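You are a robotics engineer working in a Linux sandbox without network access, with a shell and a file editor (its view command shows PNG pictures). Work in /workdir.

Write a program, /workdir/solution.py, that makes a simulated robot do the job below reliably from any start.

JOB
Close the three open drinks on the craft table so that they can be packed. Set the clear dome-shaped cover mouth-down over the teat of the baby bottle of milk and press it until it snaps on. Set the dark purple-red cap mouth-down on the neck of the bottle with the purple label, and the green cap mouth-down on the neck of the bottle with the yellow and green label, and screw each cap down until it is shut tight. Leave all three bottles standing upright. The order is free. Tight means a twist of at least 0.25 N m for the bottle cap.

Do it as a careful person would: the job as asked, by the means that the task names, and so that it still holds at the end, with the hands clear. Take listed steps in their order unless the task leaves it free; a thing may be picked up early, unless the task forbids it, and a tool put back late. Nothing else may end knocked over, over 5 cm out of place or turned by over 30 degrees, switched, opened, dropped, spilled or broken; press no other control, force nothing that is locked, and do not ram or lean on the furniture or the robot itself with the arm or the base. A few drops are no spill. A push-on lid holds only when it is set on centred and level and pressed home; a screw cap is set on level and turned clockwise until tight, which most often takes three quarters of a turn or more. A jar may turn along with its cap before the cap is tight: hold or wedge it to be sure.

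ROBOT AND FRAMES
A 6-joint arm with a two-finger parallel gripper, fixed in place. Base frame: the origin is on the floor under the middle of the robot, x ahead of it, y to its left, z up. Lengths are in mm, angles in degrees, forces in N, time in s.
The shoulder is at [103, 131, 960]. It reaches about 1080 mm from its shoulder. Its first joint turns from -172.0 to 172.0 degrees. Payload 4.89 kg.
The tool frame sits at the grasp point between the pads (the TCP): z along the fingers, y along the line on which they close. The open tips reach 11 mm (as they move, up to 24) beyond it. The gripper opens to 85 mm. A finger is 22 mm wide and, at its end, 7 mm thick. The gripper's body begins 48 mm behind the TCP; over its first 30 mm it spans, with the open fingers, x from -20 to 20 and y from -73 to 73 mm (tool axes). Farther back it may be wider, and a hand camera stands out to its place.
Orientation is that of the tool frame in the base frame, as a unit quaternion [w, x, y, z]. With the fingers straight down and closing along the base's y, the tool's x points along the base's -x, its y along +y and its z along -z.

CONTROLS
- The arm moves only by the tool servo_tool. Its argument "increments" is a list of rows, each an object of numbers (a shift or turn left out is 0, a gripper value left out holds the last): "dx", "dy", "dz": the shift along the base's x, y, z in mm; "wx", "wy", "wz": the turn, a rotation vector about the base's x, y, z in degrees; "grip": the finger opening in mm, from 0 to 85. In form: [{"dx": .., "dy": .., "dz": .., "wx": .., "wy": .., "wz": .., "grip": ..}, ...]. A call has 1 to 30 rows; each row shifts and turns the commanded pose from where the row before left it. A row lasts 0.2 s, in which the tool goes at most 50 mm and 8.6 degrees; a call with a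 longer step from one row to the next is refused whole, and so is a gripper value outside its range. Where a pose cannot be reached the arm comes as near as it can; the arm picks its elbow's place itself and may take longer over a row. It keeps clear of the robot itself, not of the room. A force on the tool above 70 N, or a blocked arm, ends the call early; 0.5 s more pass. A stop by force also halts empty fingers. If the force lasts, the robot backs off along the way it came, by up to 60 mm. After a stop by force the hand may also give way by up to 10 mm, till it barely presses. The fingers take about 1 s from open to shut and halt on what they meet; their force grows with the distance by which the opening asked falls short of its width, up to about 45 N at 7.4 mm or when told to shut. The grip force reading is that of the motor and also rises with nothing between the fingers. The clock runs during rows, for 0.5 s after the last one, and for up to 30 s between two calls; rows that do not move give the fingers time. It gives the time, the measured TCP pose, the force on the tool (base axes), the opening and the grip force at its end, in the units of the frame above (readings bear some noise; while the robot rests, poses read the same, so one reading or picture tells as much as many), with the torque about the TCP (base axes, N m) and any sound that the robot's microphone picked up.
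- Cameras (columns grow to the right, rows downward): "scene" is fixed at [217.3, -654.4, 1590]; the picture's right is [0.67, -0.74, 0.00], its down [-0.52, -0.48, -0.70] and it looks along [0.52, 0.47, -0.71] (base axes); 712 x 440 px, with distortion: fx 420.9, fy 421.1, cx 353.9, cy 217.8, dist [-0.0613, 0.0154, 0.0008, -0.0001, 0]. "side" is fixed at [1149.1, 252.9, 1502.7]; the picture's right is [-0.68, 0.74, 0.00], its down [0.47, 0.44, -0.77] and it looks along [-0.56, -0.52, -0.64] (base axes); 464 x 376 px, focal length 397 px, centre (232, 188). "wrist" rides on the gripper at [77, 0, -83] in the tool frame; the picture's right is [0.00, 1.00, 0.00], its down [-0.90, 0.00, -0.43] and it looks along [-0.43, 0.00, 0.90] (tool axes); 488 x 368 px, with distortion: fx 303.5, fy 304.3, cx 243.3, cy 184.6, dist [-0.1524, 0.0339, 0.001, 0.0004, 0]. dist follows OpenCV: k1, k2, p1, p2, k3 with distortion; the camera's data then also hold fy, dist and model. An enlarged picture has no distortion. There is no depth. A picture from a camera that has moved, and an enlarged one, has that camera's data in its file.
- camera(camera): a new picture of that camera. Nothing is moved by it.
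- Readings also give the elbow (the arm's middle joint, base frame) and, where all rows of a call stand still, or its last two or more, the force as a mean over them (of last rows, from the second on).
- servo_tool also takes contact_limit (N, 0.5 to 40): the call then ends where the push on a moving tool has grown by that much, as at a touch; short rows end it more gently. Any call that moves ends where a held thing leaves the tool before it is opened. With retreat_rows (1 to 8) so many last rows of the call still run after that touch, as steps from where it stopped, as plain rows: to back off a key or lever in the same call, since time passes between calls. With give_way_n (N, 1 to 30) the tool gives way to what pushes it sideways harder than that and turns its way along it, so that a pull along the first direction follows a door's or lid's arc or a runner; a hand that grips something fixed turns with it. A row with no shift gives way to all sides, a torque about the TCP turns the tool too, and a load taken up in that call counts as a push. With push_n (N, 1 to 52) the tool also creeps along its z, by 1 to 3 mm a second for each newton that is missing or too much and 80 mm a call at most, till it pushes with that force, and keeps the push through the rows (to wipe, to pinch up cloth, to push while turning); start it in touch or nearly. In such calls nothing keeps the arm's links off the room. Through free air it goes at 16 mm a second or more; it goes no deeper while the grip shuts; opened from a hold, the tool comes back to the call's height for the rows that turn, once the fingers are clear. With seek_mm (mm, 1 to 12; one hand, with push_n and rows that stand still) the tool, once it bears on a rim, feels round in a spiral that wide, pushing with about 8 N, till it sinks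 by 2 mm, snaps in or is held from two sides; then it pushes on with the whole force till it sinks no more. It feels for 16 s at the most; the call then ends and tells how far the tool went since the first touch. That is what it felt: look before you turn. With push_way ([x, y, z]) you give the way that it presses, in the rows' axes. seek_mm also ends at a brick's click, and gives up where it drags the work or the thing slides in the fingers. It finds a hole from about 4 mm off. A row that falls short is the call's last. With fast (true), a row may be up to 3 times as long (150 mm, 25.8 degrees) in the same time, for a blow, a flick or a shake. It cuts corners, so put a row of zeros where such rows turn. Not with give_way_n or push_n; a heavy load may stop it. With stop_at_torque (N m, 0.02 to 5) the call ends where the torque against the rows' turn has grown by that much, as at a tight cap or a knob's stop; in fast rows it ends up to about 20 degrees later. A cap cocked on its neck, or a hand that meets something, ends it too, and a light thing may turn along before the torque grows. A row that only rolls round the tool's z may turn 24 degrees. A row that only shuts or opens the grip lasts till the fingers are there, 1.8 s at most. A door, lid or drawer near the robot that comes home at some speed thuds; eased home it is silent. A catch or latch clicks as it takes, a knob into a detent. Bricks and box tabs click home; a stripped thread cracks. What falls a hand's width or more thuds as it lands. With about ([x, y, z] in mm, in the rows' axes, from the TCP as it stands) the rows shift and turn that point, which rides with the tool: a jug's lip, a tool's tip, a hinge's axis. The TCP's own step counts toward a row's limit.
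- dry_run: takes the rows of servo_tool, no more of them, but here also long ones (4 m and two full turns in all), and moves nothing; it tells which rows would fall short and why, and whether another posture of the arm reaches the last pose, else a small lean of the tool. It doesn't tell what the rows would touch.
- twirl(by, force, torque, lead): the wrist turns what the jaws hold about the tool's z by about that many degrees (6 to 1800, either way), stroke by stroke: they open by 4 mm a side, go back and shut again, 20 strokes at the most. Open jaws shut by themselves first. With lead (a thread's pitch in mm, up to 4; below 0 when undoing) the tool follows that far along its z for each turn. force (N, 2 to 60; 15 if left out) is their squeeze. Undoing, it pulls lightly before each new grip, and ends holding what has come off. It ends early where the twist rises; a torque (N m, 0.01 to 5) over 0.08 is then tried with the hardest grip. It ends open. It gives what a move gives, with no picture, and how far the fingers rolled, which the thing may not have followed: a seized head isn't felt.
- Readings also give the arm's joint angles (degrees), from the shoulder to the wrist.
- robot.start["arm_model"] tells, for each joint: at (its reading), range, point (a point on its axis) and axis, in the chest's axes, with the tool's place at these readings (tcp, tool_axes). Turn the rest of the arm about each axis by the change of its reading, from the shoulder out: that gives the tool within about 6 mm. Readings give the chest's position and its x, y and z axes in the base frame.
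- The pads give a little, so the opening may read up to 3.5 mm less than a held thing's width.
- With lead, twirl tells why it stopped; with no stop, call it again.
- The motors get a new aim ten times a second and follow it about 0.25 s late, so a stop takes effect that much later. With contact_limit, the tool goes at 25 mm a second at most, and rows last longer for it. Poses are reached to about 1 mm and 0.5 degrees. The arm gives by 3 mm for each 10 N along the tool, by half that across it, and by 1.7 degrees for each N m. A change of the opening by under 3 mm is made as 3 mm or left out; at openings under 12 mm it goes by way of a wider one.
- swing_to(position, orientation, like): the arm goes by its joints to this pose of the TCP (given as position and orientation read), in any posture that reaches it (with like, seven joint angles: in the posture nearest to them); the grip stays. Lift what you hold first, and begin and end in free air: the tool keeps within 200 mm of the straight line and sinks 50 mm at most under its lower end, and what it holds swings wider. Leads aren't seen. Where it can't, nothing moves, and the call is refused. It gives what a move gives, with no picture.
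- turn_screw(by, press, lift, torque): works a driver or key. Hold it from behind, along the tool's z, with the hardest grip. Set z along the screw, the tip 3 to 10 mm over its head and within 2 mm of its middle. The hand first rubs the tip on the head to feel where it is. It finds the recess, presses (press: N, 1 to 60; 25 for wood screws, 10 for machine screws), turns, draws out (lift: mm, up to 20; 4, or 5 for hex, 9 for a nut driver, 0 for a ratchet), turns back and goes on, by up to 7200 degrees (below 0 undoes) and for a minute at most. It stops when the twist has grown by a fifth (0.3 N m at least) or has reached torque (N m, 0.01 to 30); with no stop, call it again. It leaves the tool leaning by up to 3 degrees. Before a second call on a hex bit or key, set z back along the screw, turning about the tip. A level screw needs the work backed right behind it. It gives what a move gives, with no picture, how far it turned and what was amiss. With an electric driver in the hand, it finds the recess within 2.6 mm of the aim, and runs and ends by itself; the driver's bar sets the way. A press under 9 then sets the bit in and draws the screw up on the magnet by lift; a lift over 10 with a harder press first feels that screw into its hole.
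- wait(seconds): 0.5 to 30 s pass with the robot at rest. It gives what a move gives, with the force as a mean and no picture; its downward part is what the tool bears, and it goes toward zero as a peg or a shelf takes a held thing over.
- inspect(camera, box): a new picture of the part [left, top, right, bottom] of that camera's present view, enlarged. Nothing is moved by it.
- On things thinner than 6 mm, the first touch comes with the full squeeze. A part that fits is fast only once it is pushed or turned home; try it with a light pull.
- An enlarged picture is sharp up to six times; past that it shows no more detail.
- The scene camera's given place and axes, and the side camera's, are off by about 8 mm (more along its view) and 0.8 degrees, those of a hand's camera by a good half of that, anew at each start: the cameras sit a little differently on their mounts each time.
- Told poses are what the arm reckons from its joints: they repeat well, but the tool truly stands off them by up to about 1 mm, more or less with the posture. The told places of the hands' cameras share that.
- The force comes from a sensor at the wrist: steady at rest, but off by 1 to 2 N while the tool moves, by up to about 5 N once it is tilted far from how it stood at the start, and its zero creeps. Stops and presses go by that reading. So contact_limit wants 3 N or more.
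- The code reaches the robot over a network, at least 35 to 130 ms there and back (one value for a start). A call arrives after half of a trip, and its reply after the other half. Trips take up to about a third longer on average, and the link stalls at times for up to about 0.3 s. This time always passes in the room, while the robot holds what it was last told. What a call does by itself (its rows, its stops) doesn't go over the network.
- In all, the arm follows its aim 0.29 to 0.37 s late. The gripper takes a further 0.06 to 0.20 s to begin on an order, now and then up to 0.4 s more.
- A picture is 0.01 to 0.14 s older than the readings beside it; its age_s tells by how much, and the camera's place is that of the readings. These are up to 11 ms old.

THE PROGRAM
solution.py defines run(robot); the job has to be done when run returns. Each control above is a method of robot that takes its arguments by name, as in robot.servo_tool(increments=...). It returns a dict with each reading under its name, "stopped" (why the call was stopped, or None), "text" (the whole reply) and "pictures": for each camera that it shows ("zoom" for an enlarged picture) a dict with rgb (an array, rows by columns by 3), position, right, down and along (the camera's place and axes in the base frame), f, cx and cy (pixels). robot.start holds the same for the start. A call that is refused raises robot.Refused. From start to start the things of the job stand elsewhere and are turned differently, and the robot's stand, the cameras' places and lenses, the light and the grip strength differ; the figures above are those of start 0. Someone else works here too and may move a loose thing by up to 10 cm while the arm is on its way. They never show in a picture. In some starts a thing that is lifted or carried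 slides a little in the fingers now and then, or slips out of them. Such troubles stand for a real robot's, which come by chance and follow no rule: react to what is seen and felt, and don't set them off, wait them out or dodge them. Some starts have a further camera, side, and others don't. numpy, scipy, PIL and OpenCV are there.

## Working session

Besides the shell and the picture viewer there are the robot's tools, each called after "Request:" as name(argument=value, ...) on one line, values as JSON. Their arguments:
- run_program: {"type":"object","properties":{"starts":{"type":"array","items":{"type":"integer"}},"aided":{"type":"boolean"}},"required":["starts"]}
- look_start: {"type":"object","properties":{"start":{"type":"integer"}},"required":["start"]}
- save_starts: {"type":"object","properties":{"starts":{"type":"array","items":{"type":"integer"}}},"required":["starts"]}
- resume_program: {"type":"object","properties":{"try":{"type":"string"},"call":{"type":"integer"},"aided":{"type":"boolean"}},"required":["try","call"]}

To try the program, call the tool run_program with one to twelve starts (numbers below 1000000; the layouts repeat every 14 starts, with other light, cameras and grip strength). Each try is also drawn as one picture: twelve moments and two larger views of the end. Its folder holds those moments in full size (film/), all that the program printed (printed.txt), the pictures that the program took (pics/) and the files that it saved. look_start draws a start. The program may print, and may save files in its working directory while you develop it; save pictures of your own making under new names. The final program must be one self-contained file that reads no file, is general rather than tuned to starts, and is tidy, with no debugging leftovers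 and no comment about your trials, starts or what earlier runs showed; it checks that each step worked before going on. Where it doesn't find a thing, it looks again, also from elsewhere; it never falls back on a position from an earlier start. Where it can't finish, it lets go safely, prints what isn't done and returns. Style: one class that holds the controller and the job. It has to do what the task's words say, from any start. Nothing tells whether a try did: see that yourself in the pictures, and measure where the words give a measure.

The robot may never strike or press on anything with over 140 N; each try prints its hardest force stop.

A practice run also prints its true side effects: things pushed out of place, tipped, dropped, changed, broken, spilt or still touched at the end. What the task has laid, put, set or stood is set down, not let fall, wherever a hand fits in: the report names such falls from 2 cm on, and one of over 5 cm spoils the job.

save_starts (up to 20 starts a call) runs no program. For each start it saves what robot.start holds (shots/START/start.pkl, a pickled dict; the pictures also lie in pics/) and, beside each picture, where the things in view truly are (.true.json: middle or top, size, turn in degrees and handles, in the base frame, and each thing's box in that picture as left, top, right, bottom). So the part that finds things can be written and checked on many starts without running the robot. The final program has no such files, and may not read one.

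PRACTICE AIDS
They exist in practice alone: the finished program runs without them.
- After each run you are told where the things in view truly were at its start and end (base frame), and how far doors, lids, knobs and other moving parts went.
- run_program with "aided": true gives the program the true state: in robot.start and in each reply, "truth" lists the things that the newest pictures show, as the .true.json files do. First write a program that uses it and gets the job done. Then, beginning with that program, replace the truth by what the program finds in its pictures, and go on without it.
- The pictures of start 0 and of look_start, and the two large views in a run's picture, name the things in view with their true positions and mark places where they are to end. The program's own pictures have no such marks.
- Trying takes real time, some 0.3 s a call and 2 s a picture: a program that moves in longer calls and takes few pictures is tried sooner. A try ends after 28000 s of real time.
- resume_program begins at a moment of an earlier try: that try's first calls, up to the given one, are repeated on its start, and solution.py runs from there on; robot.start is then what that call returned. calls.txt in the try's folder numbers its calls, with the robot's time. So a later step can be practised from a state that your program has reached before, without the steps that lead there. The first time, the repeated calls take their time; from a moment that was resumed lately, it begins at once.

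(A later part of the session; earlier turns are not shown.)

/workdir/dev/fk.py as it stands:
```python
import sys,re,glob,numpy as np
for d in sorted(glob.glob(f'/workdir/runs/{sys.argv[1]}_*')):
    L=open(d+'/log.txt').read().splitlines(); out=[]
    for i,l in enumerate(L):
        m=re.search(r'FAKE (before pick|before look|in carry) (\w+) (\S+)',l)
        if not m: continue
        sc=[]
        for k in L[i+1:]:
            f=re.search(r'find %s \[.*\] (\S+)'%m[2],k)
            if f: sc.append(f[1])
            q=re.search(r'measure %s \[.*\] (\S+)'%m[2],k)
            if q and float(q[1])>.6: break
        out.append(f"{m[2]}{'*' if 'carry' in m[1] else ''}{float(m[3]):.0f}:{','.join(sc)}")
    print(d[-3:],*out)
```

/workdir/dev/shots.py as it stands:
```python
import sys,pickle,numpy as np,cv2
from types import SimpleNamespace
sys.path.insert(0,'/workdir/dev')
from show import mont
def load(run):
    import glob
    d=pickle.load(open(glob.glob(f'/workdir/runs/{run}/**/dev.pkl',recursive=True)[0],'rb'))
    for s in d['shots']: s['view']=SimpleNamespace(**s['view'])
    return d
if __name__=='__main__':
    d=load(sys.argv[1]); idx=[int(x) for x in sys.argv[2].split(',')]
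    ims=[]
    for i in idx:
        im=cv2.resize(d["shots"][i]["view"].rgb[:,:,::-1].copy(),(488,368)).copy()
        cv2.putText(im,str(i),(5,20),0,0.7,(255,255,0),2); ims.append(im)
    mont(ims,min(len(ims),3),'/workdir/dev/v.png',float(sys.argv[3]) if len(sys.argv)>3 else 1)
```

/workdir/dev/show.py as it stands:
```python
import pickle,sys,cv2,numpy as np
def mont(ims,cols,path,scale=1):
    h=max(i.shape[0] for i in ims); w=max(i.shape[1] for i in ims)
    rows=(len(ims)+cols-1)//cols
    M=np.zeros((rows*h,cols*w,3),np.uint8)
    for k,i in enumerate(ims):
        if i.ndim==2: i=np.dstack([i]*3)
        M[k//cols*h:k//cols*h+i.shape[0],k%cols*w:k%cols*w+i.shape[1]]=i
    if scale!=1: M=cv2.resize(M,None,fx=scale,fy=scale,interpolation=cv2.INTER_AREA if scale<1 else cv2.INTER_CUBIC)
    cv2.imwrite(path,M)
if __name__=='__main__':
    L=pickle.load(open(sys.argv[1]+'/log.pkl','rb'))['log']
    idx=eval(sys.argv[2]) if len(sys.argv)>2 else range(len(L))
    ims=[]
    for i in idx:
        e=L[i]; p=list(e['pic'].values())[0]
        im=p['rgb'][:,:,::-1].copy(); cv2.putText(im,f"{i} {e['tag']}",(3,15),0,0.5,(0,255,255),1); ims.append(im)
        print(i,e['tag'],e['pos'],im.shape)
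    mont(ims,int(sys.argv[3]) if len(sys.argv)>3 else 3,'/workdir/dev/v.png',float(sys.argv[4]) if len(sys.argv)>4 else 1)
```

Request:
run_program(starts=[141,142,143,144,145,146,147,148,149,152,153,154])

```text
start 141: the program ran to its end; ended at 819 s after 476 calls; force stops 0; side effects: none; picture: runs/036_start141/film.png
truly, at the start (base frame, mm): teat ring middle [816.0, -34.0, 898.0], turned -170.0 degrees; cherry soda bottle middle [517.0, -378.0, 856.0], turned -128.0 degrees; cola bottle middle [668.0, -334.0, 856.0], turned -146.0 degrees; bottle cap middle [587.0, -304.0, 758.0], turned -45.0 degrees; bottle cap middle [446.0, -445.0, 758.0], turned -45.0 degrees; teat cover middle [728.0, -162.0, 769.0], turned -45.0 degrees
truly, at the end (base frame, mm): teat ring middle [816.0, -34.0, 898.0], turned -170.0 degrees; cherry soda bottle middle [516.0, -378.0, 856.0], turned 178.0 degrees; cola bottle middle [664.0, -334.0, 856.0], turned -170.0 degrees; bottle cap middle [664.0, -334.0, 956.0], turned -168.0 degrees; bottle cap middle [516.0, -378.0, 957.0], turned -139.0 degrees; teat cover middle [816.0, -34.0, 916.0], turned 85.0 degrees; baby bottle middle [816.0, -34.0, 817.0], turned -170.0 degrees
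truly, parts that move: sunglasses right arm turns from 0 (shut) to 76 (open) degrees: -0 at the start, -0 to -0 on the way, -0 at the end; flip spout turns from 0 (shut) to 108 (open) degrees: 108 at the start, 108 to 108 on the way, 108 at the end
The purple-red cap is tight: 0.37 N m.
The green cap is tight: 0.36 N m.
RESULT ['dome', 'green', 'red'] 818.5

start 142: the program ran to its end; ended at 849 s after 486 calls; force stops 0; side effects: none; picture: runs/036_start142/film.png
truly, at the start (base frame, mm): teat ring middle [836.0, -236.0, 898.0], turned -66.0 degrees; cherry soda bottle middle [605.0, -423.0, 856.0], turned 134.0 degrees; cola bottle middle [375.0, -420.0, 856.0], turned -139.0 degrees
truly, at the end (base frame, mm): teat ring middle [836.0, -236.0, 898.0], turned -66.0 degrees; cherry soda bottle middle [604.0, -420.0, 856.0], turned 70.0 degrees; cola bottle middle [375.0, -416.0, 856.0], turned -162.0 degrees; bottle cap middle [375.0, -416.0, 956.0], turned 118.0 degrees; bottle cap middle [604.0, -420.0, 957.0], turned 97.0 degrees
The purple-red cap is tight: 0.33 N m.
The green cap is tight: 0.33 N m.
RESULT ['dome', 'green', 'red'] 848.6

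start 143: the program ran to its end; ended at 1798 s after 840 calls; force stops 0; side effects: none; picture: runs/036_start143/film.png
truly, at the start (base frame, mm): teat ring middle [709.0, -232.0, 898.0], turned -161.0 degrees; cherry soda bottle middle [668.0, -150.0, 856.0], turned -48.0 degrees; cola bottle middle [719.0, -432.0, 856.0], turned -45.0 degrees
truly, at the end (base frame, mm): teat ring middle [709.0, -232.0, 898.0], turned -161.0 degrees; cherry soda bottle middle [666.0, -148.0, 856.0], turned -111.0 degrees; cola bottle middle [719.0, -432.0, 856.0], turned -45.0 degrees; bottle cap middle [666.0, -148.0, 957.0], turned -49.0 degrees; teat cover middle [709.0, -232.0, 916.0], turned 133.0 degrees; baby bottle middle [709.0, -232.0, 817.0], turned -161.0 degrees; bottle cap middle [451.0, -207.0, 758.0], turned 96.0 degrees
truly, parts that move: flip spout turns from 0 (shut) to 108 (open) degrees: 108 at the start, 108 to 108 on the way, 108 at the end
Setback: the green cap slipped out of the fingers.
Setback: the green cap slipped out of the fingers.
Setback: the green cap slipped out of the fingers.
Setback: the green cap slipped out of the fingers.
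Setback: the green cap slipped out of the fingers.
Setback: the green cap slipped out of the fingers.
Setback: the green cap slipped out of the fingers.
Setback: the green cap slipped out of the fingers.
Not done: the green cap is not fast on the bottle with the yellow and green label.
RESULT ['dome', 'red'] 1797.4

start 144: the program ran to its end; ended at 1246 s after 692 calls; force stops 0; side effects: none; picture: runs/036_start144/film.png
truly, at the start (base frame, mm): teat ring middle [812.0, -8.0, 898.0], turned 161.0 degrees; cherry soda bottle middle [658.0, -278.0, 856.0], turned 10.0 degrees; cola bottle middle [636.0, -494.0, 856.0], turned -96.0 degrees; bottle cap middle [410.0, -410.0, 758.0], turned -45.0 degrees; bottle cap middle [552.0, -268.0, 758.0], turned -45.0 degrees
truly, at the end (base frame, mm): teat ring middle [810.0, -6.0, 898.0], turned 161.0 degrees; cherry soda bottle middle [659.0, -278.0, 856.0], turned -50.0 degrees; cola bottle middle [637.0, -496.0, 856.0], turned -145.0 degrees; bottle cap middle [637.0, -496.0, 956.0], turned 135.0 degrees; bottle cap middle [659.0, -278.0, 957.0], turned -7.0 degrees; flip-spout lid middle [795.0, -793.0, 971.0], turned -23.0 degrees; flip spout middle [791.0, -824.0, 1002.0], turned to 108.0 degrees (shut 0.0, open 108.0); frosted water bottle middle [793.0, -804.0, 861.0], turned -23.0 degrees; yarn bundle middle [723.0, -839.0, 766.0], turned -65.0 degrees
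truly, parts that move: flip spout turns from 0 (shut) to 108 (open) degrees: 108 at the start, 108 to 108 on the way, 108 at the end; sunglasses right arm turns from 0 (shut) to 76 (open) degrees: -0 at the start, -0 to -0 on the way, -0 at the end; speckled pencil box lid turns from 0 (shut) to 115 (open) degrees: -0 at the start, -0 to -0 on the way, -0 at the end
Setback: the purple-red cap slipped out of the fingers.
Setback: the purple-red cap slipped out of the fingers.
The purple-red cap is tight: 0.33 N m.
The green cap is tight: 0.33 N m.
RESULT ['dome', 'green', 'red'] 1245.9

start 145: the program ran to its end; ended at 860 s after 501 calls; force stops 0; side effects: none; picture: runs/036_start145/film.png
truly, at the start (base frame, mm): teat ring middle [759.0, -14.0, 898.0], turned -174.0 degrees; cherry soda bottle middle [697.0, -144.0, 856.0], turned -4.0 degrees; cola bottle middle [806.0, -418.0, 856.0], turned -62.0 degrees; bottle cap middle [516.0, -375.0, 758.0], turned -45.0 degrees
truly, at the end (base frame, mm): teat ring middle [759.0, -14.0, 898.0], turned -175.0 degrees; cherry soda bottle middle [700.0, -146.0, 856.0], turned -73.0 degrees; cola bottle middle [807.0, -421.0, 856.0], turned -75.0 degrees; bottle cap middle [807.0, -421.0, 956.0], turned 173.0 degrees; bottle cap middle [700.0, -146.0, 957.0], turned 146.0 degrees; flip-spout lid middle [901.0, -757.0, 971.0], turned -23.0 degrees; frosted water bottle middle [899.0, -768.0, 861.0], turned -23.0 degrees; teat cover middle [759.0, -14.0, 916.0], turned 84.0 degrees
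The purple-red cap is tight: 0.35 N m.
The green cap is tight: 0.36 N m.
RESULT ['dome', 'green', 'red'] 859.8

start 146: the program ran to its end; ended at 863 s after 482 calls; force stops 0; side effects: none; picture: runs/036_start146/film.png
truly, at the start (base frame, mm): teat ring middle [943.0, -59.0, 898.0], turned 127.0 degrees; cherry soda bottle middle [688.0, -214.0, 856.0], turned -178.0 degrees; cola bottle middle [615.0, -459.0, 856.0], turned 152.0 degrees; bottle cap middle [516.0, -445.0, 758.0], turned -45.0 degrees
truly, at the end (base frame, mm): teat ring middle [943.0, -59.0, 898.0], turned 127.0 degrees; cherry soda bottle middle [686.0, -214.0, 856.0], turned 119.0 degrees; cola bottle middle [619.0, -460.0, 856.0], turned 108.0 degrees; bottle cap middle [619.0, -460.0, 956.0], turned 125.0 degrees; bottle cap middle [686.0, -214.0, 957.0], turned 143.0 degrees
truly, parts that move: sunglasses right arm turns from 0 (shut) to 76 (open) degrees: -0 at the start, -0 to -0 on the way, -0 at the end
The purple-red cap is tight: 0.34 N m.
The green cap is tight: 0.36 N m.
RESULT ['dome', 'green', 'red'] 862.8

start 147: the program ran to its end; ended at 1733 s after 1053 calls; force stops 0; side effects: soda/cap on the floor; picture: runs/036_start147/film.png
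truly, at the start (base frame, mm): teat ring middle [926.0, -142.0, 898.0], turned 18.0 degrees; cherry soda bottle middle [687.0, -288.0, 856.0], turned -136.0 degrees; cola bottle middle [449.0, -506.0, 856.0], turned 46.0 degrees; bottle cap middle [481.0, -410.0, 758.0], turned -45.0 degrees; bottle cap middle [622.0, -268.0, 758.0], turned -45.0 degrees
truly, at the end (base frame, mm): teat ring middle [926.0, -141.0, 898.0], turned 18.0 degrees; cherry soda bottle middle [687.0, -288.0, 856.0], turned -136.0 degrees; cola bottle middle [447.0, -506.0, 856.0], turned 1.0 degrees; bottle cap middle [447.0, -506.0, 956.0], turned 101.0 degrees
truly, parts that move: sunglasses right arm turns from 0 (shut) to 76 (open) degrees: -0 at the start, -0 to -0 on the way, -0 at the end; flip spout turns from 0 (shut) to 108 (open) degrees: 108 at the start, 108 to 108 on the way, 108 at the end
Setback: the bottle with the purple label is not to be found.
Setback: the bottle with the purple label is not to be found.
Setback: the bottle with the purple label is not to be found.
The green cap is tight: 0.35 N m.
Setback: the bottle with the purple label is not to be found.
Setback: the bottle with the purple label is not to be found.
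Setback: the bottle with the purple label is not to be found.
Setback: the bottle with the purple label is not to be found.
Not done: the purple-red cap is not fast on the bottle with the purple label.
RESULT ['dome', 'green'] 1732.9

start 148: the program ran to its end; ended at 855 s after 493 calls; force stops 0; side effects: none; picture: runs/036_start148/film.png
truly, at the start (base frame, mm): teat ring middle [828.0, -287.0, 898.0], turned -52.0 degrees; cherry soda bottle middle [777.0, -409.0, 856.0], turned 81.0 degrees; cola bottle middle [609.0, -433.0, 856.0], turned 47.0 degrees; bottle cap middle [481.0, -410.0, 758.0], turned -45.0 degrees
truly, at the end (base frame, mm): teat ring middle [828.0, -289.0, 898.0], turned -52.0 degrees; cherry soda bottle middle [777.0, -406.0, 856.0], turned -23.0 degrees; cola bottle middle [610.0, -435.0, 856.0], turned -7.0 degrees; bottle cap middle [610.0, -435.0, 956.0], turned 117.0 degrees; bottle cap middle [777.0, -406.0, 957.0], turned 68.0 degrees; teat cover middle [828.0, -289.0, 916.0], turned 68.0 degrees; baby bottle middle [828.0, -289.0, 817.0], turned -52.0 degrees; flip-spout lid middle [865.0, -793.0, 971.0], turned -23.0 degrees
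truly, parts that move: flip spout turns from 0 (shut) to 108 (open) degrees: 108 at the start, 108 to 108 on the way, 108 at the end
The purple-red cap is tight: 0.33 N m.
The green cap is tight: 0.32 N m.
RESULT ['dome', 'green', 'red'] 855.2

start 149: the program ran to its end; ended at 820 s after 494 calls; force stops 0; side effects: none; picture: runs/036_start149/film.png
truly, at the start (base frame, mm): teat ring middle [709.0, -350.0, 898.0], turned -149.0 degrees; cherry soda bottle middle [653.0, -250.0, 856.0], turned 174.0 degrees; cola bottle middle [502.0, -498.0, 856.0], turned -135.0 degrees; baby bottle middle [709.0, -350.0, 817.0], turned -149.0 degrees; bottle cap middle [587.0, -304.0, 758.0], turned -45.0 degrees; teat cover middle [728.0, -162.0, 769.0], turned -45.0 degrees
truly, at the end (base frame, mm): teat ring middle [709.0, -350.0, 898.0], turned -149.0 degrees; cherry soda bottle middle [653.0, -249.0, 856.0], turned 75.0 degrees; cola bottle middle [505.0, -498.0, 856.0], turned -167.0 degrees; bottle cap middle [505.0, -498.0, 956.0], turned 128.0 degrees; teat cover middle [709.0, -350.0, 916.0], turned 48.0 degrees; bottle cap middle [653.0, -249.0, 957.0], turned 46.0 degrees; baby bottle middle [709.0, -350.0, 817.0], turned -149.0 degrees
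The purple-red cap is tight: 0.35 N m.
The green cap is tight: 0.36 N m.
RESULT ['dome', 'green', 'red'] 819.6

start 152: the program ran to its end; ended at 828 s after 491 calls; force stops 0; side effects: none; picture: runs/036_start152/film.png
truly, at the start (base frame, mm): teat ring middle [719.0, -377.0, 898.0], turned -21.0 degrees; cherry soda bottle middle [651.0, -245.0, 856.0], turned 101.0 degrees; cola bottle middle [355.0, -681.0, 856.0], turned -116.0 degrees; bottle cap middle [446.0, -445.0, 758.0], turned -45.0 degrees
truly, at the end (base frame, mm): teat ring middle [719.0, -377.0, 898.0], turned -21.0 degrees; cherry soda bottle middle [650.0, -243.0, 856.0], turned 83.0 degrees; cola bottle middle [355.0, -678.0, 856.0], turned -142.0 degrees; bottle cap middle [355.0, -678.0, 956.0], turned 126.0 degrees
truly, parts that move: speckled pencil box lid turns from 0 (shut) to 115 (open) degrees: -0 at the start, -0 to -0 on the way, -0 at the end; flip spout turns from 0 (shut) to 108 (open) degrees: 108 at the start, 108 to 108 on the way, 108 at the end
The purple-red cap is tight: 0.36 N m.
The green cap is tight: 0.36 N m.
RESULT ['dome', 'green', 'red'] 828.3

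start 153: the program ran to its end; ended at 807 s after 483 calls; force stops 0; side effects: none; picture: runs/036_start153/film.png
truly, at the start (base frame, mm): teat ring middle [718.0, -134.0, 898.0], turned 143.0 degrees; cherry soda bottle middle [691.0, -374.0, 856.0], turned -72.0 degrees; cola bottle middle [456.0, -628.0, 856.0], turned -73.0 degrees; bottle cap middle [481.0, -339.0, 758.0], turned -45.0 degrees; bottle cap middle [622.0, -198.0, 758.0], turned -45.0 degrees; baby bottle middle [718.0, -134.0, 817.0], turned 143.0 degrees
truly, at the end (base frame, mm): teat ring middle [719.0, -134.0, 898.0], turned 143.0 degrees; cherry soda bottle middle [689.0, -374.0, 856.0], turned -90.0 degrees; cola bottle middle [455.0, -627.0, 856.0], turned -112.0 degrees; bottle cap middle [455.0, -627.0, 956.0], turned -8.0 degrees; bottle cap middle [689.0, -374.0, 957.0], turned 155.0 degrees; speckled pencil box lid middle [721.0, -793.0, 773.0], turned to -0.0 degrees (shut 0.0, open 115.0); speckled pencil box middle [723.0, -793.0, 761.0], turned -83.0 degrees; flip-spout lid middle [865.0, -722.0, 971.0], turned -23.0 degrees; flip spout middle [862.0, -753.0, 1002.0], turned to 108.0 degrees (shut 0.0, open 108.0)
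truly, parts that move: flip spout turns from 0 (shut) to 108 (open) degrees: 108 at the start, 108 to 108 on the way, 108 at the end; speckled pencil box lid turns from 0 (shut) to 115 (open) degrees: -0 at the start, -0 to -0 on the way, -0 at the end
The purple-red cap is tight: 0.34 N m.
Setback: the green cap slipped out of the fingers.
The green cap is tight: 0.36 N m.
RESULT ['dome', 'green', 'red'] 806.8

start 154: the program ran to its end; ended at 812 s after 484 calls; force stops 0; side effects: none; picture: runs/036_start154/film.png
truly, at the start (base frame, mm): teat ring middle [955.0, -64.0, 898.0], turned -115.0 degrees; cherry soda bottle middle [856.0, -280.0, 856.0], turned 19.0 degrees; cola bottle middle [693.0, -490.0, 856.0], turned 36.0 degrees
truly, at the end (base frame, mm): teat ring middle [956.0, -65.0, 898.0], turned -115.0 degrees; cherry soda bottle middle [857.0, -281.0, 856.0], turned -47.0 degrees; cola bottle middle [692.0, -491.0, 856.0], turned -15.0 degrees; bottle cap middle [692.0, -491.0, 956.0], turned 121.0 degrees; bottle cap middle [857.0, -281.0, 957.0], turned 114.0 degrees; flip-spout lid middle [901.0, -828.0, 971.0], turned -23.0 degrees; flip spout middle [898.0, -859.0, 1002.0], turned to 108.0 degrees (shut 0.0, open 108.0); frosted water bottle middle [899.0, -839.0, 861.0], turned -23.0 degrees
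truly, parts that move: sunglasses right arm turns from 0 (shut) to 76 (open) degrees: -0 at the start, -0 to -0 on the way, -0 at the end; flip spout turns from 0 (shut) to 108 (open) degrees: 108 at the start, 108 to 108 on the way, 108 at the end
The purple-red cap is tight: 0.37 N m.
The green cap is tight: 0.38 N m.
RESULT ['dome', 'green', 'red'] 812.2
```

```bash
cd /workdir && python dev/fk.py 036; echo; grep -v " turn \| regrip\| top \|measure [cb]\|measure green\|stance" runs/036_start143/log.txt | cut -c1-200 | grep -A70 "purple-red cap is tight"
```

```text
141 dome87:0.33 baby73:0.74 baby*69:0.73 red74:0.74 cherry*47:0.53 green44:0.73 cola*86:0.5
142 dome31:0.84 baby31:0.7 baby*68:0.6 red96:0.9 cherry*57:0.54 green74:0.87 cola*83:0.5
143 dome100:0.87 baby*40:0.58 red56:0.69 cherry45:0.53 cherry*59:0.54 green33:0.87 cola46:0.58 cola*51:0.54
144 dome85:0.88 baby62:0.61 baby*31:0.47 red42:0.9 cherry*84:0.67 green65:0.9 cola*49:0.43
145 dome51:0.86 baby*30:0.52 red41:0.84 cherry88:0.59 cherry*62:0.61 green71:0.84 cola31:0.6 cola*46:0.57
146 dome70:0.54 baby*61:0.68 red49:0.8 cherry37:0.6 cherry*31:0.59 green65:0.83 cola35:0.43 cola*41:0.49
147 dome90:0.87 baby*45:0.59 red53:0.69 cherry69:0.58 cherry*80:0.57 green93:0.88 cola75:0.6 cola*70:0.46
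148 dome88:0.85 baby52:0.65 baby*68:0.5 red32:0.88 cherry65:0.64 cherry*99:0.59 green42:0.83 cola*85:0.45
149 dome60:0.85 baby*87:0.53 red68:0.7 cherry75:0.61 cherry*51:0.53 green66:0.83 cola*90:0.46
152 dome28:0.86 baby76:0.57 baby*56:0.43 red45:0.9 cherry78:0.58 cherry*72:0.44 green32:0.87 cola*76:0.49
153 dome50:0.85 baby96:0.6 baby*62:0.45 red44:0.87 cherry*69:0.62 green75:0.86 cola66:0.54
154 dome76:0.86 baby42:0.68 baby*40:0.59 red83:0.91 cherry*49:0.57 green97:0.86 cola*88:0.39

The purple-red cap is tight: 0.36 N m.
[673 c361 #94] FAKE before pick green 33.26 [427.68, -402.15]
[673 c361 #94] FAKE before look cola 46.26 [679.37, -457.02]
[691 c371 #98] find cola [711.37, -441.02] 0.58
[713 c382 #103] find green [443.68, -374.15] 0.87
[732 c391 #107] posture green [444.68, -374.15, 757.84] [0.0, 0.0, 1.0] 0.77 4
[758 c402 #110] take green 31.6 22.8 [-0.44, -0.0, 27.96] 0.0
[763 c404 #110] FAKE in carry cola 50.85 [669.59, -416.95]
[785 c412 #112] EVENT thud, thud stopped in row 16: the held thing left the tool; the command [584.7, -332.6, 1149.3] 0.0
Setback: the green cap slipped out of the fingers.
[838 c448 #129] find cola [712.36, -437.37] 0.54
[860 c457 #133] find green [528.1, -296.24] 0.59
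[889 c473 #140] posture green [527.1, -297.24, 757.84] [-0.0, -0.0, -1.0] 0.76 4
[889 c473 #140] turn_over {'position': [530.04, -286.26, 775.38], 'yaw': -105.0, 'lean': 40, 'end_lean': -56, 'merit': -86.0}
[913 c479 #140] take green 31.6 22.4 [2.65, 0.0, 20.38] 40.0
[915 c480 #140] EVENT None stopped in row 6: the held thing left the tool; the commande [529.6, -286.3, 915.2] 0.0
Setback: the green cap slipped out of the fingers.
[937 c492 #144] find green [545.0, -317.94] 0.8
[968 c509 #151] posture green [544.0, -317.94, 765.04] [-0.5, 0.87, 0.0] 0.73 4
[968 c509 #151] turn_over {'position': [539.32, -309.83, 780.03], 'yaw': 300.0, 'lean': 32, 'end_lean': -56, 'merit': -0.8}
[989 c514 #151] take green 31.6 22.5 [-0.42, -0.0, 17.68] 32.0
[1012 c519 #151] EVENT None stopped in row 10: the held thing left the tool; the command [510.0, -290.1, 789.8] 0.0
Setback: the green cap slipped out of the fingers.
[1036 c530 #155] find green [533.4, -345.74] 0.71
[1066 c546 #162] posture green [532.4, -346.74, 757.84] [-0.0, -0.0, -1.0] 0.76 4
[1066 c546 #162] turn_over {'position': [543.77, -346.74, 775.38], 'yaw': -180.0, 'lean': 40, 'end_lean': -56, 'merit': -86.0}
[1093 c553 #162] take green 30.8 22.8 [2.47, -0.0, 20.65] 40.0
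[1146 c570 #165] find green [523.62, -302.48] 0.71
[1177 c587 #172] posture green [522.62, -303.48, 765.04] [0.34, -0.94, -0.0] 0.74 4
[1177 c587 #172] turn_over {'position': [525.82, -312.28, 780.03], 'yaw': 110.0, 'lean': 32, 'end_lean': -56, 'merit': -0.8}
[1196 c592 #172] take green 31.3 23.2 [-0.69, 0.0, 17.04] 32.0
[1242 c608 #175] find green [513.79, -301.86] 0.82
[1274 c625 #182] posture green [513.79, -301.86, 757.84] [0.0, 0.0, 1.0] 0.74 4
[1306 c642 #185] take green 31.3 23.0 [0.05, 0.0, 27.16] 0.0
[1313 c644 #185] EVENT thud stopped in row 12: the held thing left the tool; the command [622.6, -371.5, 1027.4] 0.0
Setback: the green cap slipped out of the fingers.
[1332 c654 #189] find green [658.0, -343.14] 0.65
[1363 c671 #196] posture green [656.0, -344.14, 757.84] [-0.0, -0.0, -1.0] 0.77 4
[1363 c671 #196] turn_over {'position': [647.97, -336.1, 775.38], 'yaw': -45.0, 'lean': 40, 'end_lean': -56, 'merit': -86.0}
[1384 c676 #196] take green 31.6 23.3 [2.07, 0.0, 21.34] 40.0
[1402 c680 #196] EVENT thud stopped in row 15: the held thing left the tool; the command [509.5, -289.3, 873.5] 0.0
Setback: the green cap slipped out of the fingers.
[1426 c691 #200] find green [548.9, -376.94] 0.72
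[1457 c708 #207] posture green [548.9, -377.94, 757.84] [-0.0, -0.0, -1.0] 0.76 4
[1457 c708 #207] turn_over {'position': [559.88, -375.0, 775.38], 'yaw': -165.0, 'lean': 40, 'end_lean': -56, 'merit': -86.0}
[1484 c715 #207] take green 31.6 23.1 [1.32, 0.0, 21.21] 40.0
[1486 c716 #207] EVENT thud stopped in row 8: the held thing left the tool; the commande [561.7, -374.8, 957.0] 0.0
Setback: the green cap slipped out of the fingers.
[1509 c727 #211] find green [577.1, -362.44] 0.7
[1540 c744 #218] posture green [578.1, -362.44, 757.84] [-0.0, -0.0, -1.0] 0.75 4
[1540 c744 #218] turn_over {'position': [589.08, -359.5, 775.38], 'yaw': -165.0, 'lean': 40, 'end_lean': -56, 'merit': -86.0}
[1567 c751 #218] take green 30.8 22.9 [2.76, -0.0, 20.86] 40.0
[1586 c756 #218] EVENT thud stopped in row 9: the held thing left the tool; the commande [509.2, -290.1, 934.6] 0.0
Setback: the green cap slipped out of the fingers.
[1611 c768 #222] find green [516.6, -309.74] 0.67
[1642 c785 #229] posture green [515.6, -310.74, 757.84] [-0.0, -0.0, -1.0] 0.75 4
[1642 c785 #229] turn_over {'position': [526.97, -310.74, 775.38], 'yaw': -180.0, 'lean': 40, 'end_lean': -56, 'merit': -86.0}
[1668 c791 #229] take green 31.6 23.1 [3.02, -0.0, 20.81] 40.0
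[1721 c808 #232] find green [523.69, -307.24] 0.7
[1750 c824 #239] posture green [519.69, -305.24, 765.04] [0.34, -0.94, 0.0] 0.73 4
[1750 c824 #239] turn_over {'position': [522.89, -314.04, 780.03], 'yaw': 110.0, 'lean': 32, 'end_lean': -56, 'merit': -0.8}
[1769 c829 #239] take green 31.6 22.2 [-0.48, 0.0, 16.85] 32.0
[1783 c833 #239] EVENT thud stopped in row 14: the held thing left the tool; the command [508.7, -290.1, 885.1] 0.0
Setback: the green cap slipped out of the fingers.
Not done: the green cap is not fast on the bottle with the yellow and green label.
```

```bash
cd /workdir && grep -v " turn \| regrip\| top " runs/036_start147/log.txt | cut -c1-200 | grep -A45 "EVENT snap"; grep "find cherry" runs/036_start147/log.txt | cut -c1-100
```

```text
[224 c125 #44] EVENT snap None [924.7, -144.1, 929.7] 39.5
[224 c125 #44] press 12 [924.7, -144.1, 929.7] [-2.9, -0.8, 12.7] snap
[230 c129 #44] FAKE before pick red 52.67 [634.05, -320.25]
[230 c129 #44] FAKE before look cherry 69.05 [622.52, -262.38]
[236 c133 #45] measure cherry [627.04, -248.19, 749.47] 0.37
[248 c139 #48] find cherry [686.52, -290.38] 0.58
[250 c141 #49] measure cherry [686.92, -287.71, 749.47] 0.83
[255 c143 #50] measure cherry [686.76, -287.64, 749.47] 1.0
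[259 c146 #51] measure cola [447.88, -505.71, 749.47] 0.97
[259 c146 #51] stance red {'position': [625.14, -322.49, 779.08], 'yaw': 14.08, 'lean': 24, 'gap': 14.78, 'merit': 3.85}
[263 c148 #52] measure red [634.05, -320.25, 749.47] 0.0
[279 c156 #55] find red [622.05, -268.25] 0.69
[283 c158 #56] measure cherry [686.95, -287.77, 749.47] 0.96
[298 c166 #60] posture red [622.05, -268.25, 757.87] [0.0, 0.0, 1.0] 0.77 3
[298 c166 #60] stance red {'position': [614.81, -262.61, 779.08], 'yaw': -37.94, 'lean': 24, 'gap': 19.32, 'merit': 4.4}
[305 c169 #61] measure red [621.87, -268.04, 749.47] 0.99
[316 c173 #62] measure red [621.59, -268.07, 749.47] 1.0
[320 c176 #63] measure red [621.92, -267.94, 749.47] 1.0
[324 c179 #63] take red 31.1 28.3 [3.63, -0.0, 30.46] 24.0
[328 c181 #63] FAKE in carry cherry 79.85 [609.89, -266.84]
[334 c183 #64] measure cherry [621.75, -274.34, 749.47] 0.14
[352 c191 #67] find cherry [685.89, -290.84] 0.57
[359 c194 #68] measure cherry [687.14, -287.91, 749.47] 0.94
[361 c196 #69] held red [-3.85, -0.0, 5.62] 0.59 [3.63, -0.0, 30.46]
[372 c202 #69] peck red [-0.4, 0.55, 0.86] True
[373 c203 #69] EVENT thud None [693.9, -274.5, 985.2] 48.4
[374 c204 #69] EVENT thud, thud None [693.9, -274.4, 985.2] 48.4
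Setback: the purple-red cap does not show on its bottle.
[395 c214 #71] measure cherry [669.74, -271.01, 947.47] 0.33
[407 c220 #74] find cherry [683.14, -287.91] 0.59
[409 c222 #75] measure cherry [683.24, -287.86, 947.47] 0.21
[427 c231 #78] find cherry [683.14, -283.91] 0.59
[435 c234 #79] measure cherry [694.85, -284.28, 947.47] 0.22
[445 c240 #82] find cherry [651.14, -315.91] 0.15
[492 c275 #99] find cherry [677.49, -329.11] 0.16
Setback: the bottle with the purple label is not to be found.
[545 c311 #116] find cherry [685.49, -289.11] 0.67
[553 c314 #117] measure cherry [669.42, -271.26, 947.47] 0.31
[566 c321 #120] find cherry [685.49, -285.11] 0.59
[568 c323 #121] measure cherry [679.7, -300.98, 947.47] 0.22
[584 c330 #124] find cherry [685.49, -285.11] 0.59
[592 c333 #125] measure cherry [706.8, -272.93, 947.47] 0.19
[602 c339 #128] find cherry [653.49, -317.11] 0.17
[650 c374 #145] find cherry [673.49, -329.11] 0.14
Setback: the bottle with the purple label is not to be found.
[702 c410 #162] find cherry [685.49, -289.11] 0.67
[31 c23 #10] find cherry [688.82, -287.11] 0.64
[80 c47 #22] find cherry [689.49, -289.11] 0.65
[248 c139 #48] find cherry [686.52, -290.38] 0.58
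[352 c191 #67] find cherry [685.89, -290.84] 0.57
[407 c220 #74] find cherry [683.14, -287.91] 0.59
[427 c231 #78] find cherry [683.14, -283.91] 0.59
[445 c240 #82] find cherry [651.14, -315.91] 0.15
[492 c275 #99] find cherry [677.49, -329.11] 0.16
[545 c311 #116] find cherry [685.49, -289.11] 0.67
[566 c321 #120] find cherry [685.49, -285.11] 0.59
[584 c330 #124] find cherry [685.49, -285.11] 0.59
[602 c339 #128] find cherry [653.49, -317.11] 0.17
[650 c374 #145] find cherry [673.49, -329.11] 0.14
[702 c410 #162] find cherry [685.49, -289.11] 0.67
[721 c419 #166] find cherry [685.49, -285.11] 0.59
[741 c429 #170] find cherry [685.49, -285.11] 0.59
[760 c439 #174] find cherry [653.49, -317.11] 0.16
[807 c474 #191] find cherry [673.49, -329.11] 0.14
[1136 c681 #238] find cherry [685.49, -289.11] 0.67
[1155 c690 #242] find cherry [685.49, -285.11] 0.59
[1174 c700 #246] find cherry [685.49, -285.11] 0.58
[1193 c710 #250] find cherry [653.49, -317.11] 0.16
[1240 c745 #267] find cherry [673.49, -329.11] 0.14
[1294 c782 #284] find cherry [685.49, -289.11] 0.67
[1314 c791 #288] find cherry [685.49, -285.11] 0.59
[1333 c801 #292] find cherry [685.49, -285.11] 0.59
[1352 c811 #296] find cherry [653.49, -317.11] 0.16
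[1400 c846 #313] find cherry [673.49, -329.11] 0.13
[1455 c884 #330] find cherry [685.49, -289.11] 0.67
[1474 c892 #334] find cherry [685.49, -285.11] 0.59
[1493 c902 #338] find cherry [685.49, -285.11] 0.59
[1512 c912 #342] find cherry [653.49, -317.11] 0.16
[1560 c947 #359] find cherry [673.49, -329.11] 0.13
[1613 c983 #376] find cherry [685.49, -289.11] 0.67
[1634 c993 #380] find cherry [685.49, -285.11] 0.59
[1653 c1003 #384] find cherry [685.49, -285.11] 0.59
[1673 c1013 #388] find cherry [653.49, -317.11] 0.17
[1719 c1047 #405] find cherry [673.49, -329.11] 0.13
```

```bash
cd /workdir && python dev/shots.py 036_start147 68,69,70 1 && cat runs/03[0-6]_*/log.txt | grep -E "held (red|green)" | awk '{print $9}' | sort | uniq -c | tr '\n' ';'; echo; grep -E "held (red|green)" runs/03[0-6]_*/log.txt | awk '$9<0.95 || $6!~/^\[-?0/ || $8!~/^-?0/' | cut -c6-130; echo; cat runs/03[0-6]_*/log.txt | grep -E "held dome" | awk '{print $9}' | sort | tr '\n' ' '; sed -n 197,206p runs/036_start147/calls.log | cut -c1-220
```

```text
      1 0.0;      1 0.22;      1 0.23;      1 0.33;      2 0.5;      1 0.59;      2 0.83;      1 0.85;      1 0.95;      2 0.96;      3 0.98;    128 1.0;
030_start100/log.txt:[192 c109 #27] held red [0.06, -0.0, -3.82] 1.0 [-0.05, -0.0, 27.61]
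030_start101/log.txt:[184 c102 #28] held red [0.52, -0.0, -1.07] 1.0 [-0.09, 0.0, 26.75]
030_start102/log.txt:[161 c97 #27] held red [-0.23, 0.0, -5.82] 1.0 [-0.03, 0.0, 28.72]
030_start105/log.txt:[187 c111 #29] held red [0.58, -0.0, -1.34] 1.0 [3.32, -0.0, 29.99]
030_start108/log.txt:[259 c141 #37] held red [-0.46, 0.0, -2.65] 1.0 [0.52, 0.0, 28.6]
030_start109/log.txt:[354 c231 #40] held green [0.45, -0.0, -1.22] 0.83 [-0.12, -0.0, 28.19]
032_start113/log.txt:[378 c243 #41] held green [0.32, 0.0, -1.0] 1.0 [-0.04, 0.0, 27.15]
032_start118/log.txt:[359 c233 #40] held green [0.27, -0.0, -2.1] 1.0 [-0.26, -0.0, 28.14]
032_start119/log.txt:[169 c96 #26] held red [0.61, -0.0, -1.41] 1.0 [3.07, -0.0, 29.79]
032_start119/log.txt:[376 c229 #40] held green [0.51, -0.0, -1.36] 1.0 [0.35, 0.0, 26.74]
032_start123/log.txt:[165 c94 #26] held red [1.01, 0.0, -1.32] 1.0 [0.02, -0.0, 27.59]
032_start123/log.txt:[179 c105 #27] held red [1.39, -0.0, -1.22] 1.0 [0.02, 0.0, 27.59]
032_start123/log.txt:[188 c112 #28] held red [0.02, -0.0, -1.24] 1.0 [1.41, 0.0, 27.59]
032_start123/log.txt:[379 c245 #42] held green [1.0, 0.0, -1.82] 1.0 [0.03, -0.0, 28.49]
033_start124/log.txt:[383 c204 #71] held red [-0.69, 0.0, -4.98] 1.0 [1.32, -0.0, 29.25]
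033_start126/log.txt:[940 c494 #137] held green [0.01, 0.0, -1.6] 1.0 [0.29, -0.0, 27.74]
033_start131/log.txt:[329 c175 #58] held red [0.0, 0.0, 0.0] 0.0 [-0.06, -0.0, 27.01]
033_start131/log.txt:[430 c221 #73] held red [-0.48, 0.0, -4.79] 1.0 [0.43, -0.0, 27.11]
035_start126/log.txt:[445 c242 #84] held red [-1.69, -0.0, 7.33] 0.22 [-0.14, 0.0, 27.27]
035_start126/log.txt:[565 c296 #99] held red [0.35, -0.0, -6.75] 1.0 [0.16, -0.0, 28.77]
035_start130/log.txt:[655 c364 #97] held green [0.27, -0.0, -1.15] 0.98 [-0.05, 0.0, 28.12]
035_start131/log.txt:[406 c220 #83] held red [0.02, 0.0, -17.14] 0.98 [0.11, -0.0, 26.99]
035_start131/log.txt:[507 c266 #98] held red [-0.08, 0.0, -1.74] 1.0 [-0.06, -0.0, 27.19]
035_start131/log.txt:[820 c450 #127] held green [-0.1, -0.0, -4.05] 1.0 [0.15, -0.0, 27.39]
035_start132/log.txt:[445 c241 #87] held red [0.65, 0.0, -1.47] 0.85 [0.19, 0.0, 27.84]
035_start132/log.txt:[706 c396 #113] held green [-0.13, 0.0, -2.21] 1.0 [-0.29, -0.0, 27.44]
035_start133/log.txt:[576 c328 #119] held red [-0.5, 0.0, 4.96] 0.33 [3.49, -0.0, 30.54]
035_start133/log.txt:[674 c375 #134] held red [-0.31, -0.0, -3.63] 1.0 [-0.3, 0.0, 26.91]
035_start134/log.txt:[440 c233 #74] held red [0.08, -0.0, -14.53] 0.5 [-0.4, 0.0, 26.73]
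035_start134/log.txt:[543 c279 #88] held red [1.41, -0.0, -5.27] 1.0 [0.13, 0.0, 27.83]
035_start134/log.txt:[889 c493 #139] held green [-2.39, 0.0, 1.16] 0.23 [-0.1, -0.0, 26.93]
035_start134/log.txt:[1245 c646 #184] held green [0.54, -0.0, -8.05] 1.0 [0.44, -0.0, 26.93]
035_start135/log.txt:[367 c197 #69] held red [0.56, 0.0, -0.47] 0.83 [0.97, 0.0, 28.92]
036_start141/log.txt:[649 c362 #97] held green [1.15, -0.0, -0.13] 1.0 [-0.78, 0.0, 27.38]
036_start142/log.txt:[665 c369 #97] held green [0.13, -0.0, -4.34] 1.0 [0.3, 0.0, 27.62]
036_start143/log.txt:[401 c203 #72] held red [-0.89, -0.0, -11.04] 0.5 [0.3, 0.0, 27.26]
036_start143/log.txt:[511 c254 #88] held red [-0.39, -0.0, -2.74] 1.0 [-0.47, -0.0, 27.36]
036_start144/log.txt:[1077 c572 #159] held green [0.62, 0.0, -1.13] 1.0 [-0.5, -0.0, 27.36]
036_start144/log.txt:[1092 c583 #160] held green [1.18, 0.0, -4.65] 1.0 [-0.5, 0.0, 27.36]
036_start145/log.txt:[689 c386 #101] held green [0.98, 0.0, -1.5] 1.0 [-0.5, 0.0, 26.38]
036_start147/log.txt:[361 c196 #69] held red [-3.85, -0.0, 5.62] 0.59 [3.63, -0.0, 30.46]
036_start147/log.txt:[930 c535 #215] held green [0.31, 0.0, -6.47] 1.0 [0.01, -0.0, 27.03]
036_start153/log.txt:[363 c197 #68] held red [0.32, 0.0, -6.58] 1.0 [0.28, -0.0, 26.84]
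036_start153/log.txt:[680 c393 #107] held green [0.68, 0.0, -3.43] 1.0 [-0.01, 0.0, 27.14]
036_start154/log.txt:[361 c193 #70] held red [0.27, -0.0, -1.01] 1.0 [0.27, 0.0, 27.57]

0.41 0.45 0.47 0.52 0.53 0.53 0.56 0.56 0.56 0.56 0.56 0.57 0.58 0.58 0.58 0.59 0.59 0.6 0.61 0.61 0.61 0.62 0.63 0.63 0.63 0.63 0.64 0.64 0.65 0.65 0.65 0.65 0.65 0.66 0.67 0.68 0.69 0.69 0.69 0.71 0.71 0.71 0.71 0.72 0.73 0.73 0.73 0.74 0.76 0.76 0.77 0.78 0.81 0.82 0.84 0.85 0.85 0.86 0.87 0.88 0.88 0.99 0.99 197 servo_tool 13 {'dx': 2.53, 'dy': 5.22, 'dz': -42.12}  {'contact_limit': 4} -> 364.8 [694.1, -274.7, 997.5] [-0.6, -0.7, 0.4] [0.08, -0.09, 0.06] 31.1 28.6 [-0.5, -0.65, 0.56]  
198 servo_tool 2 {}  {} -> 365.9 [694.1, -274.7, 997.4] [-0.4, -0.7, 0.7] [0.08, -0.09, 0.06] 31.1 29.0 [-0.53, -0.77, 0.63]  
199 servo_tool 2 {}  {} -> 366.9 [694.1, -274.7, 997.5] [-0.8, -1.0, 0.5] [0.12, -0.12, 0.07] 31.1 28.9 [-0.54, -0.75, 0.62]  
200 servo_tool 2 {}  {} -> 368.0 [694.1, -274.7, 997.5] [-0.6, -0.7, 0.9] [0.11, -0.1, 0.07] 31.1 28.6 [-0.6, -0.73, 0.63]  
201 servo_tool 2 {}  {} -> 369.0 [694.1, -274.7, 997.4] [-0.4, -0.6, 0.6] [0.07, -0.07, 0.06] 31.1 28.7 [-0.55, -0.71, 0.65]  
202 servo_tool 18 {'dz': -23.0}  {'contact_limit': 3} -> 372.0 [693.9, -274.4, 985.2] [0.5, -0.1, 1.4] [0.0, 0.04, 0.02] 31.1 29.4   stopped in row 12: the force on the tool changed by as much as was ask
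203 servo_tool 1 {} [48.0] {} -> 373.2 [693.9, -274.5, 985.2] [0.2, -0.1, 0.8] [0.02, 0.02, 0.03] 48.4 0.1 [0.25, 0.01, 0.79] thud 
204 servo_tool 2 {}  {} -> 374.3 [693.9, -274.4, 985.2] [0.1, 0.2, 0.6] [-0.04, 0.01, 0.04] 48.4 0.1 [0.21, -0.02, 0.62] thud, thud 
205 servo_tool 4 {'dz': 29.27, 'wx': -0.03, 'wy': -0.07}  {} -> 375.8 [694.1, -274.5, 1014.2] [0.0, -0.4, 0.0] [0.01, -0.01, 0.03] 48.4 0.1 [-0.01, -0.37, 0.19]  
206 servo_tool 30 {'dx': -5.6, 'dy': -12.67, 'wx': 0.83, 'wy': 10.46, 'wz': 222.78}  {} -> 382.5 [688.4, -287.0, 1014.8] [-0.2, -0.1, 1.0] [0.01, -0.02, 0.0] 48.4 0.0   
```

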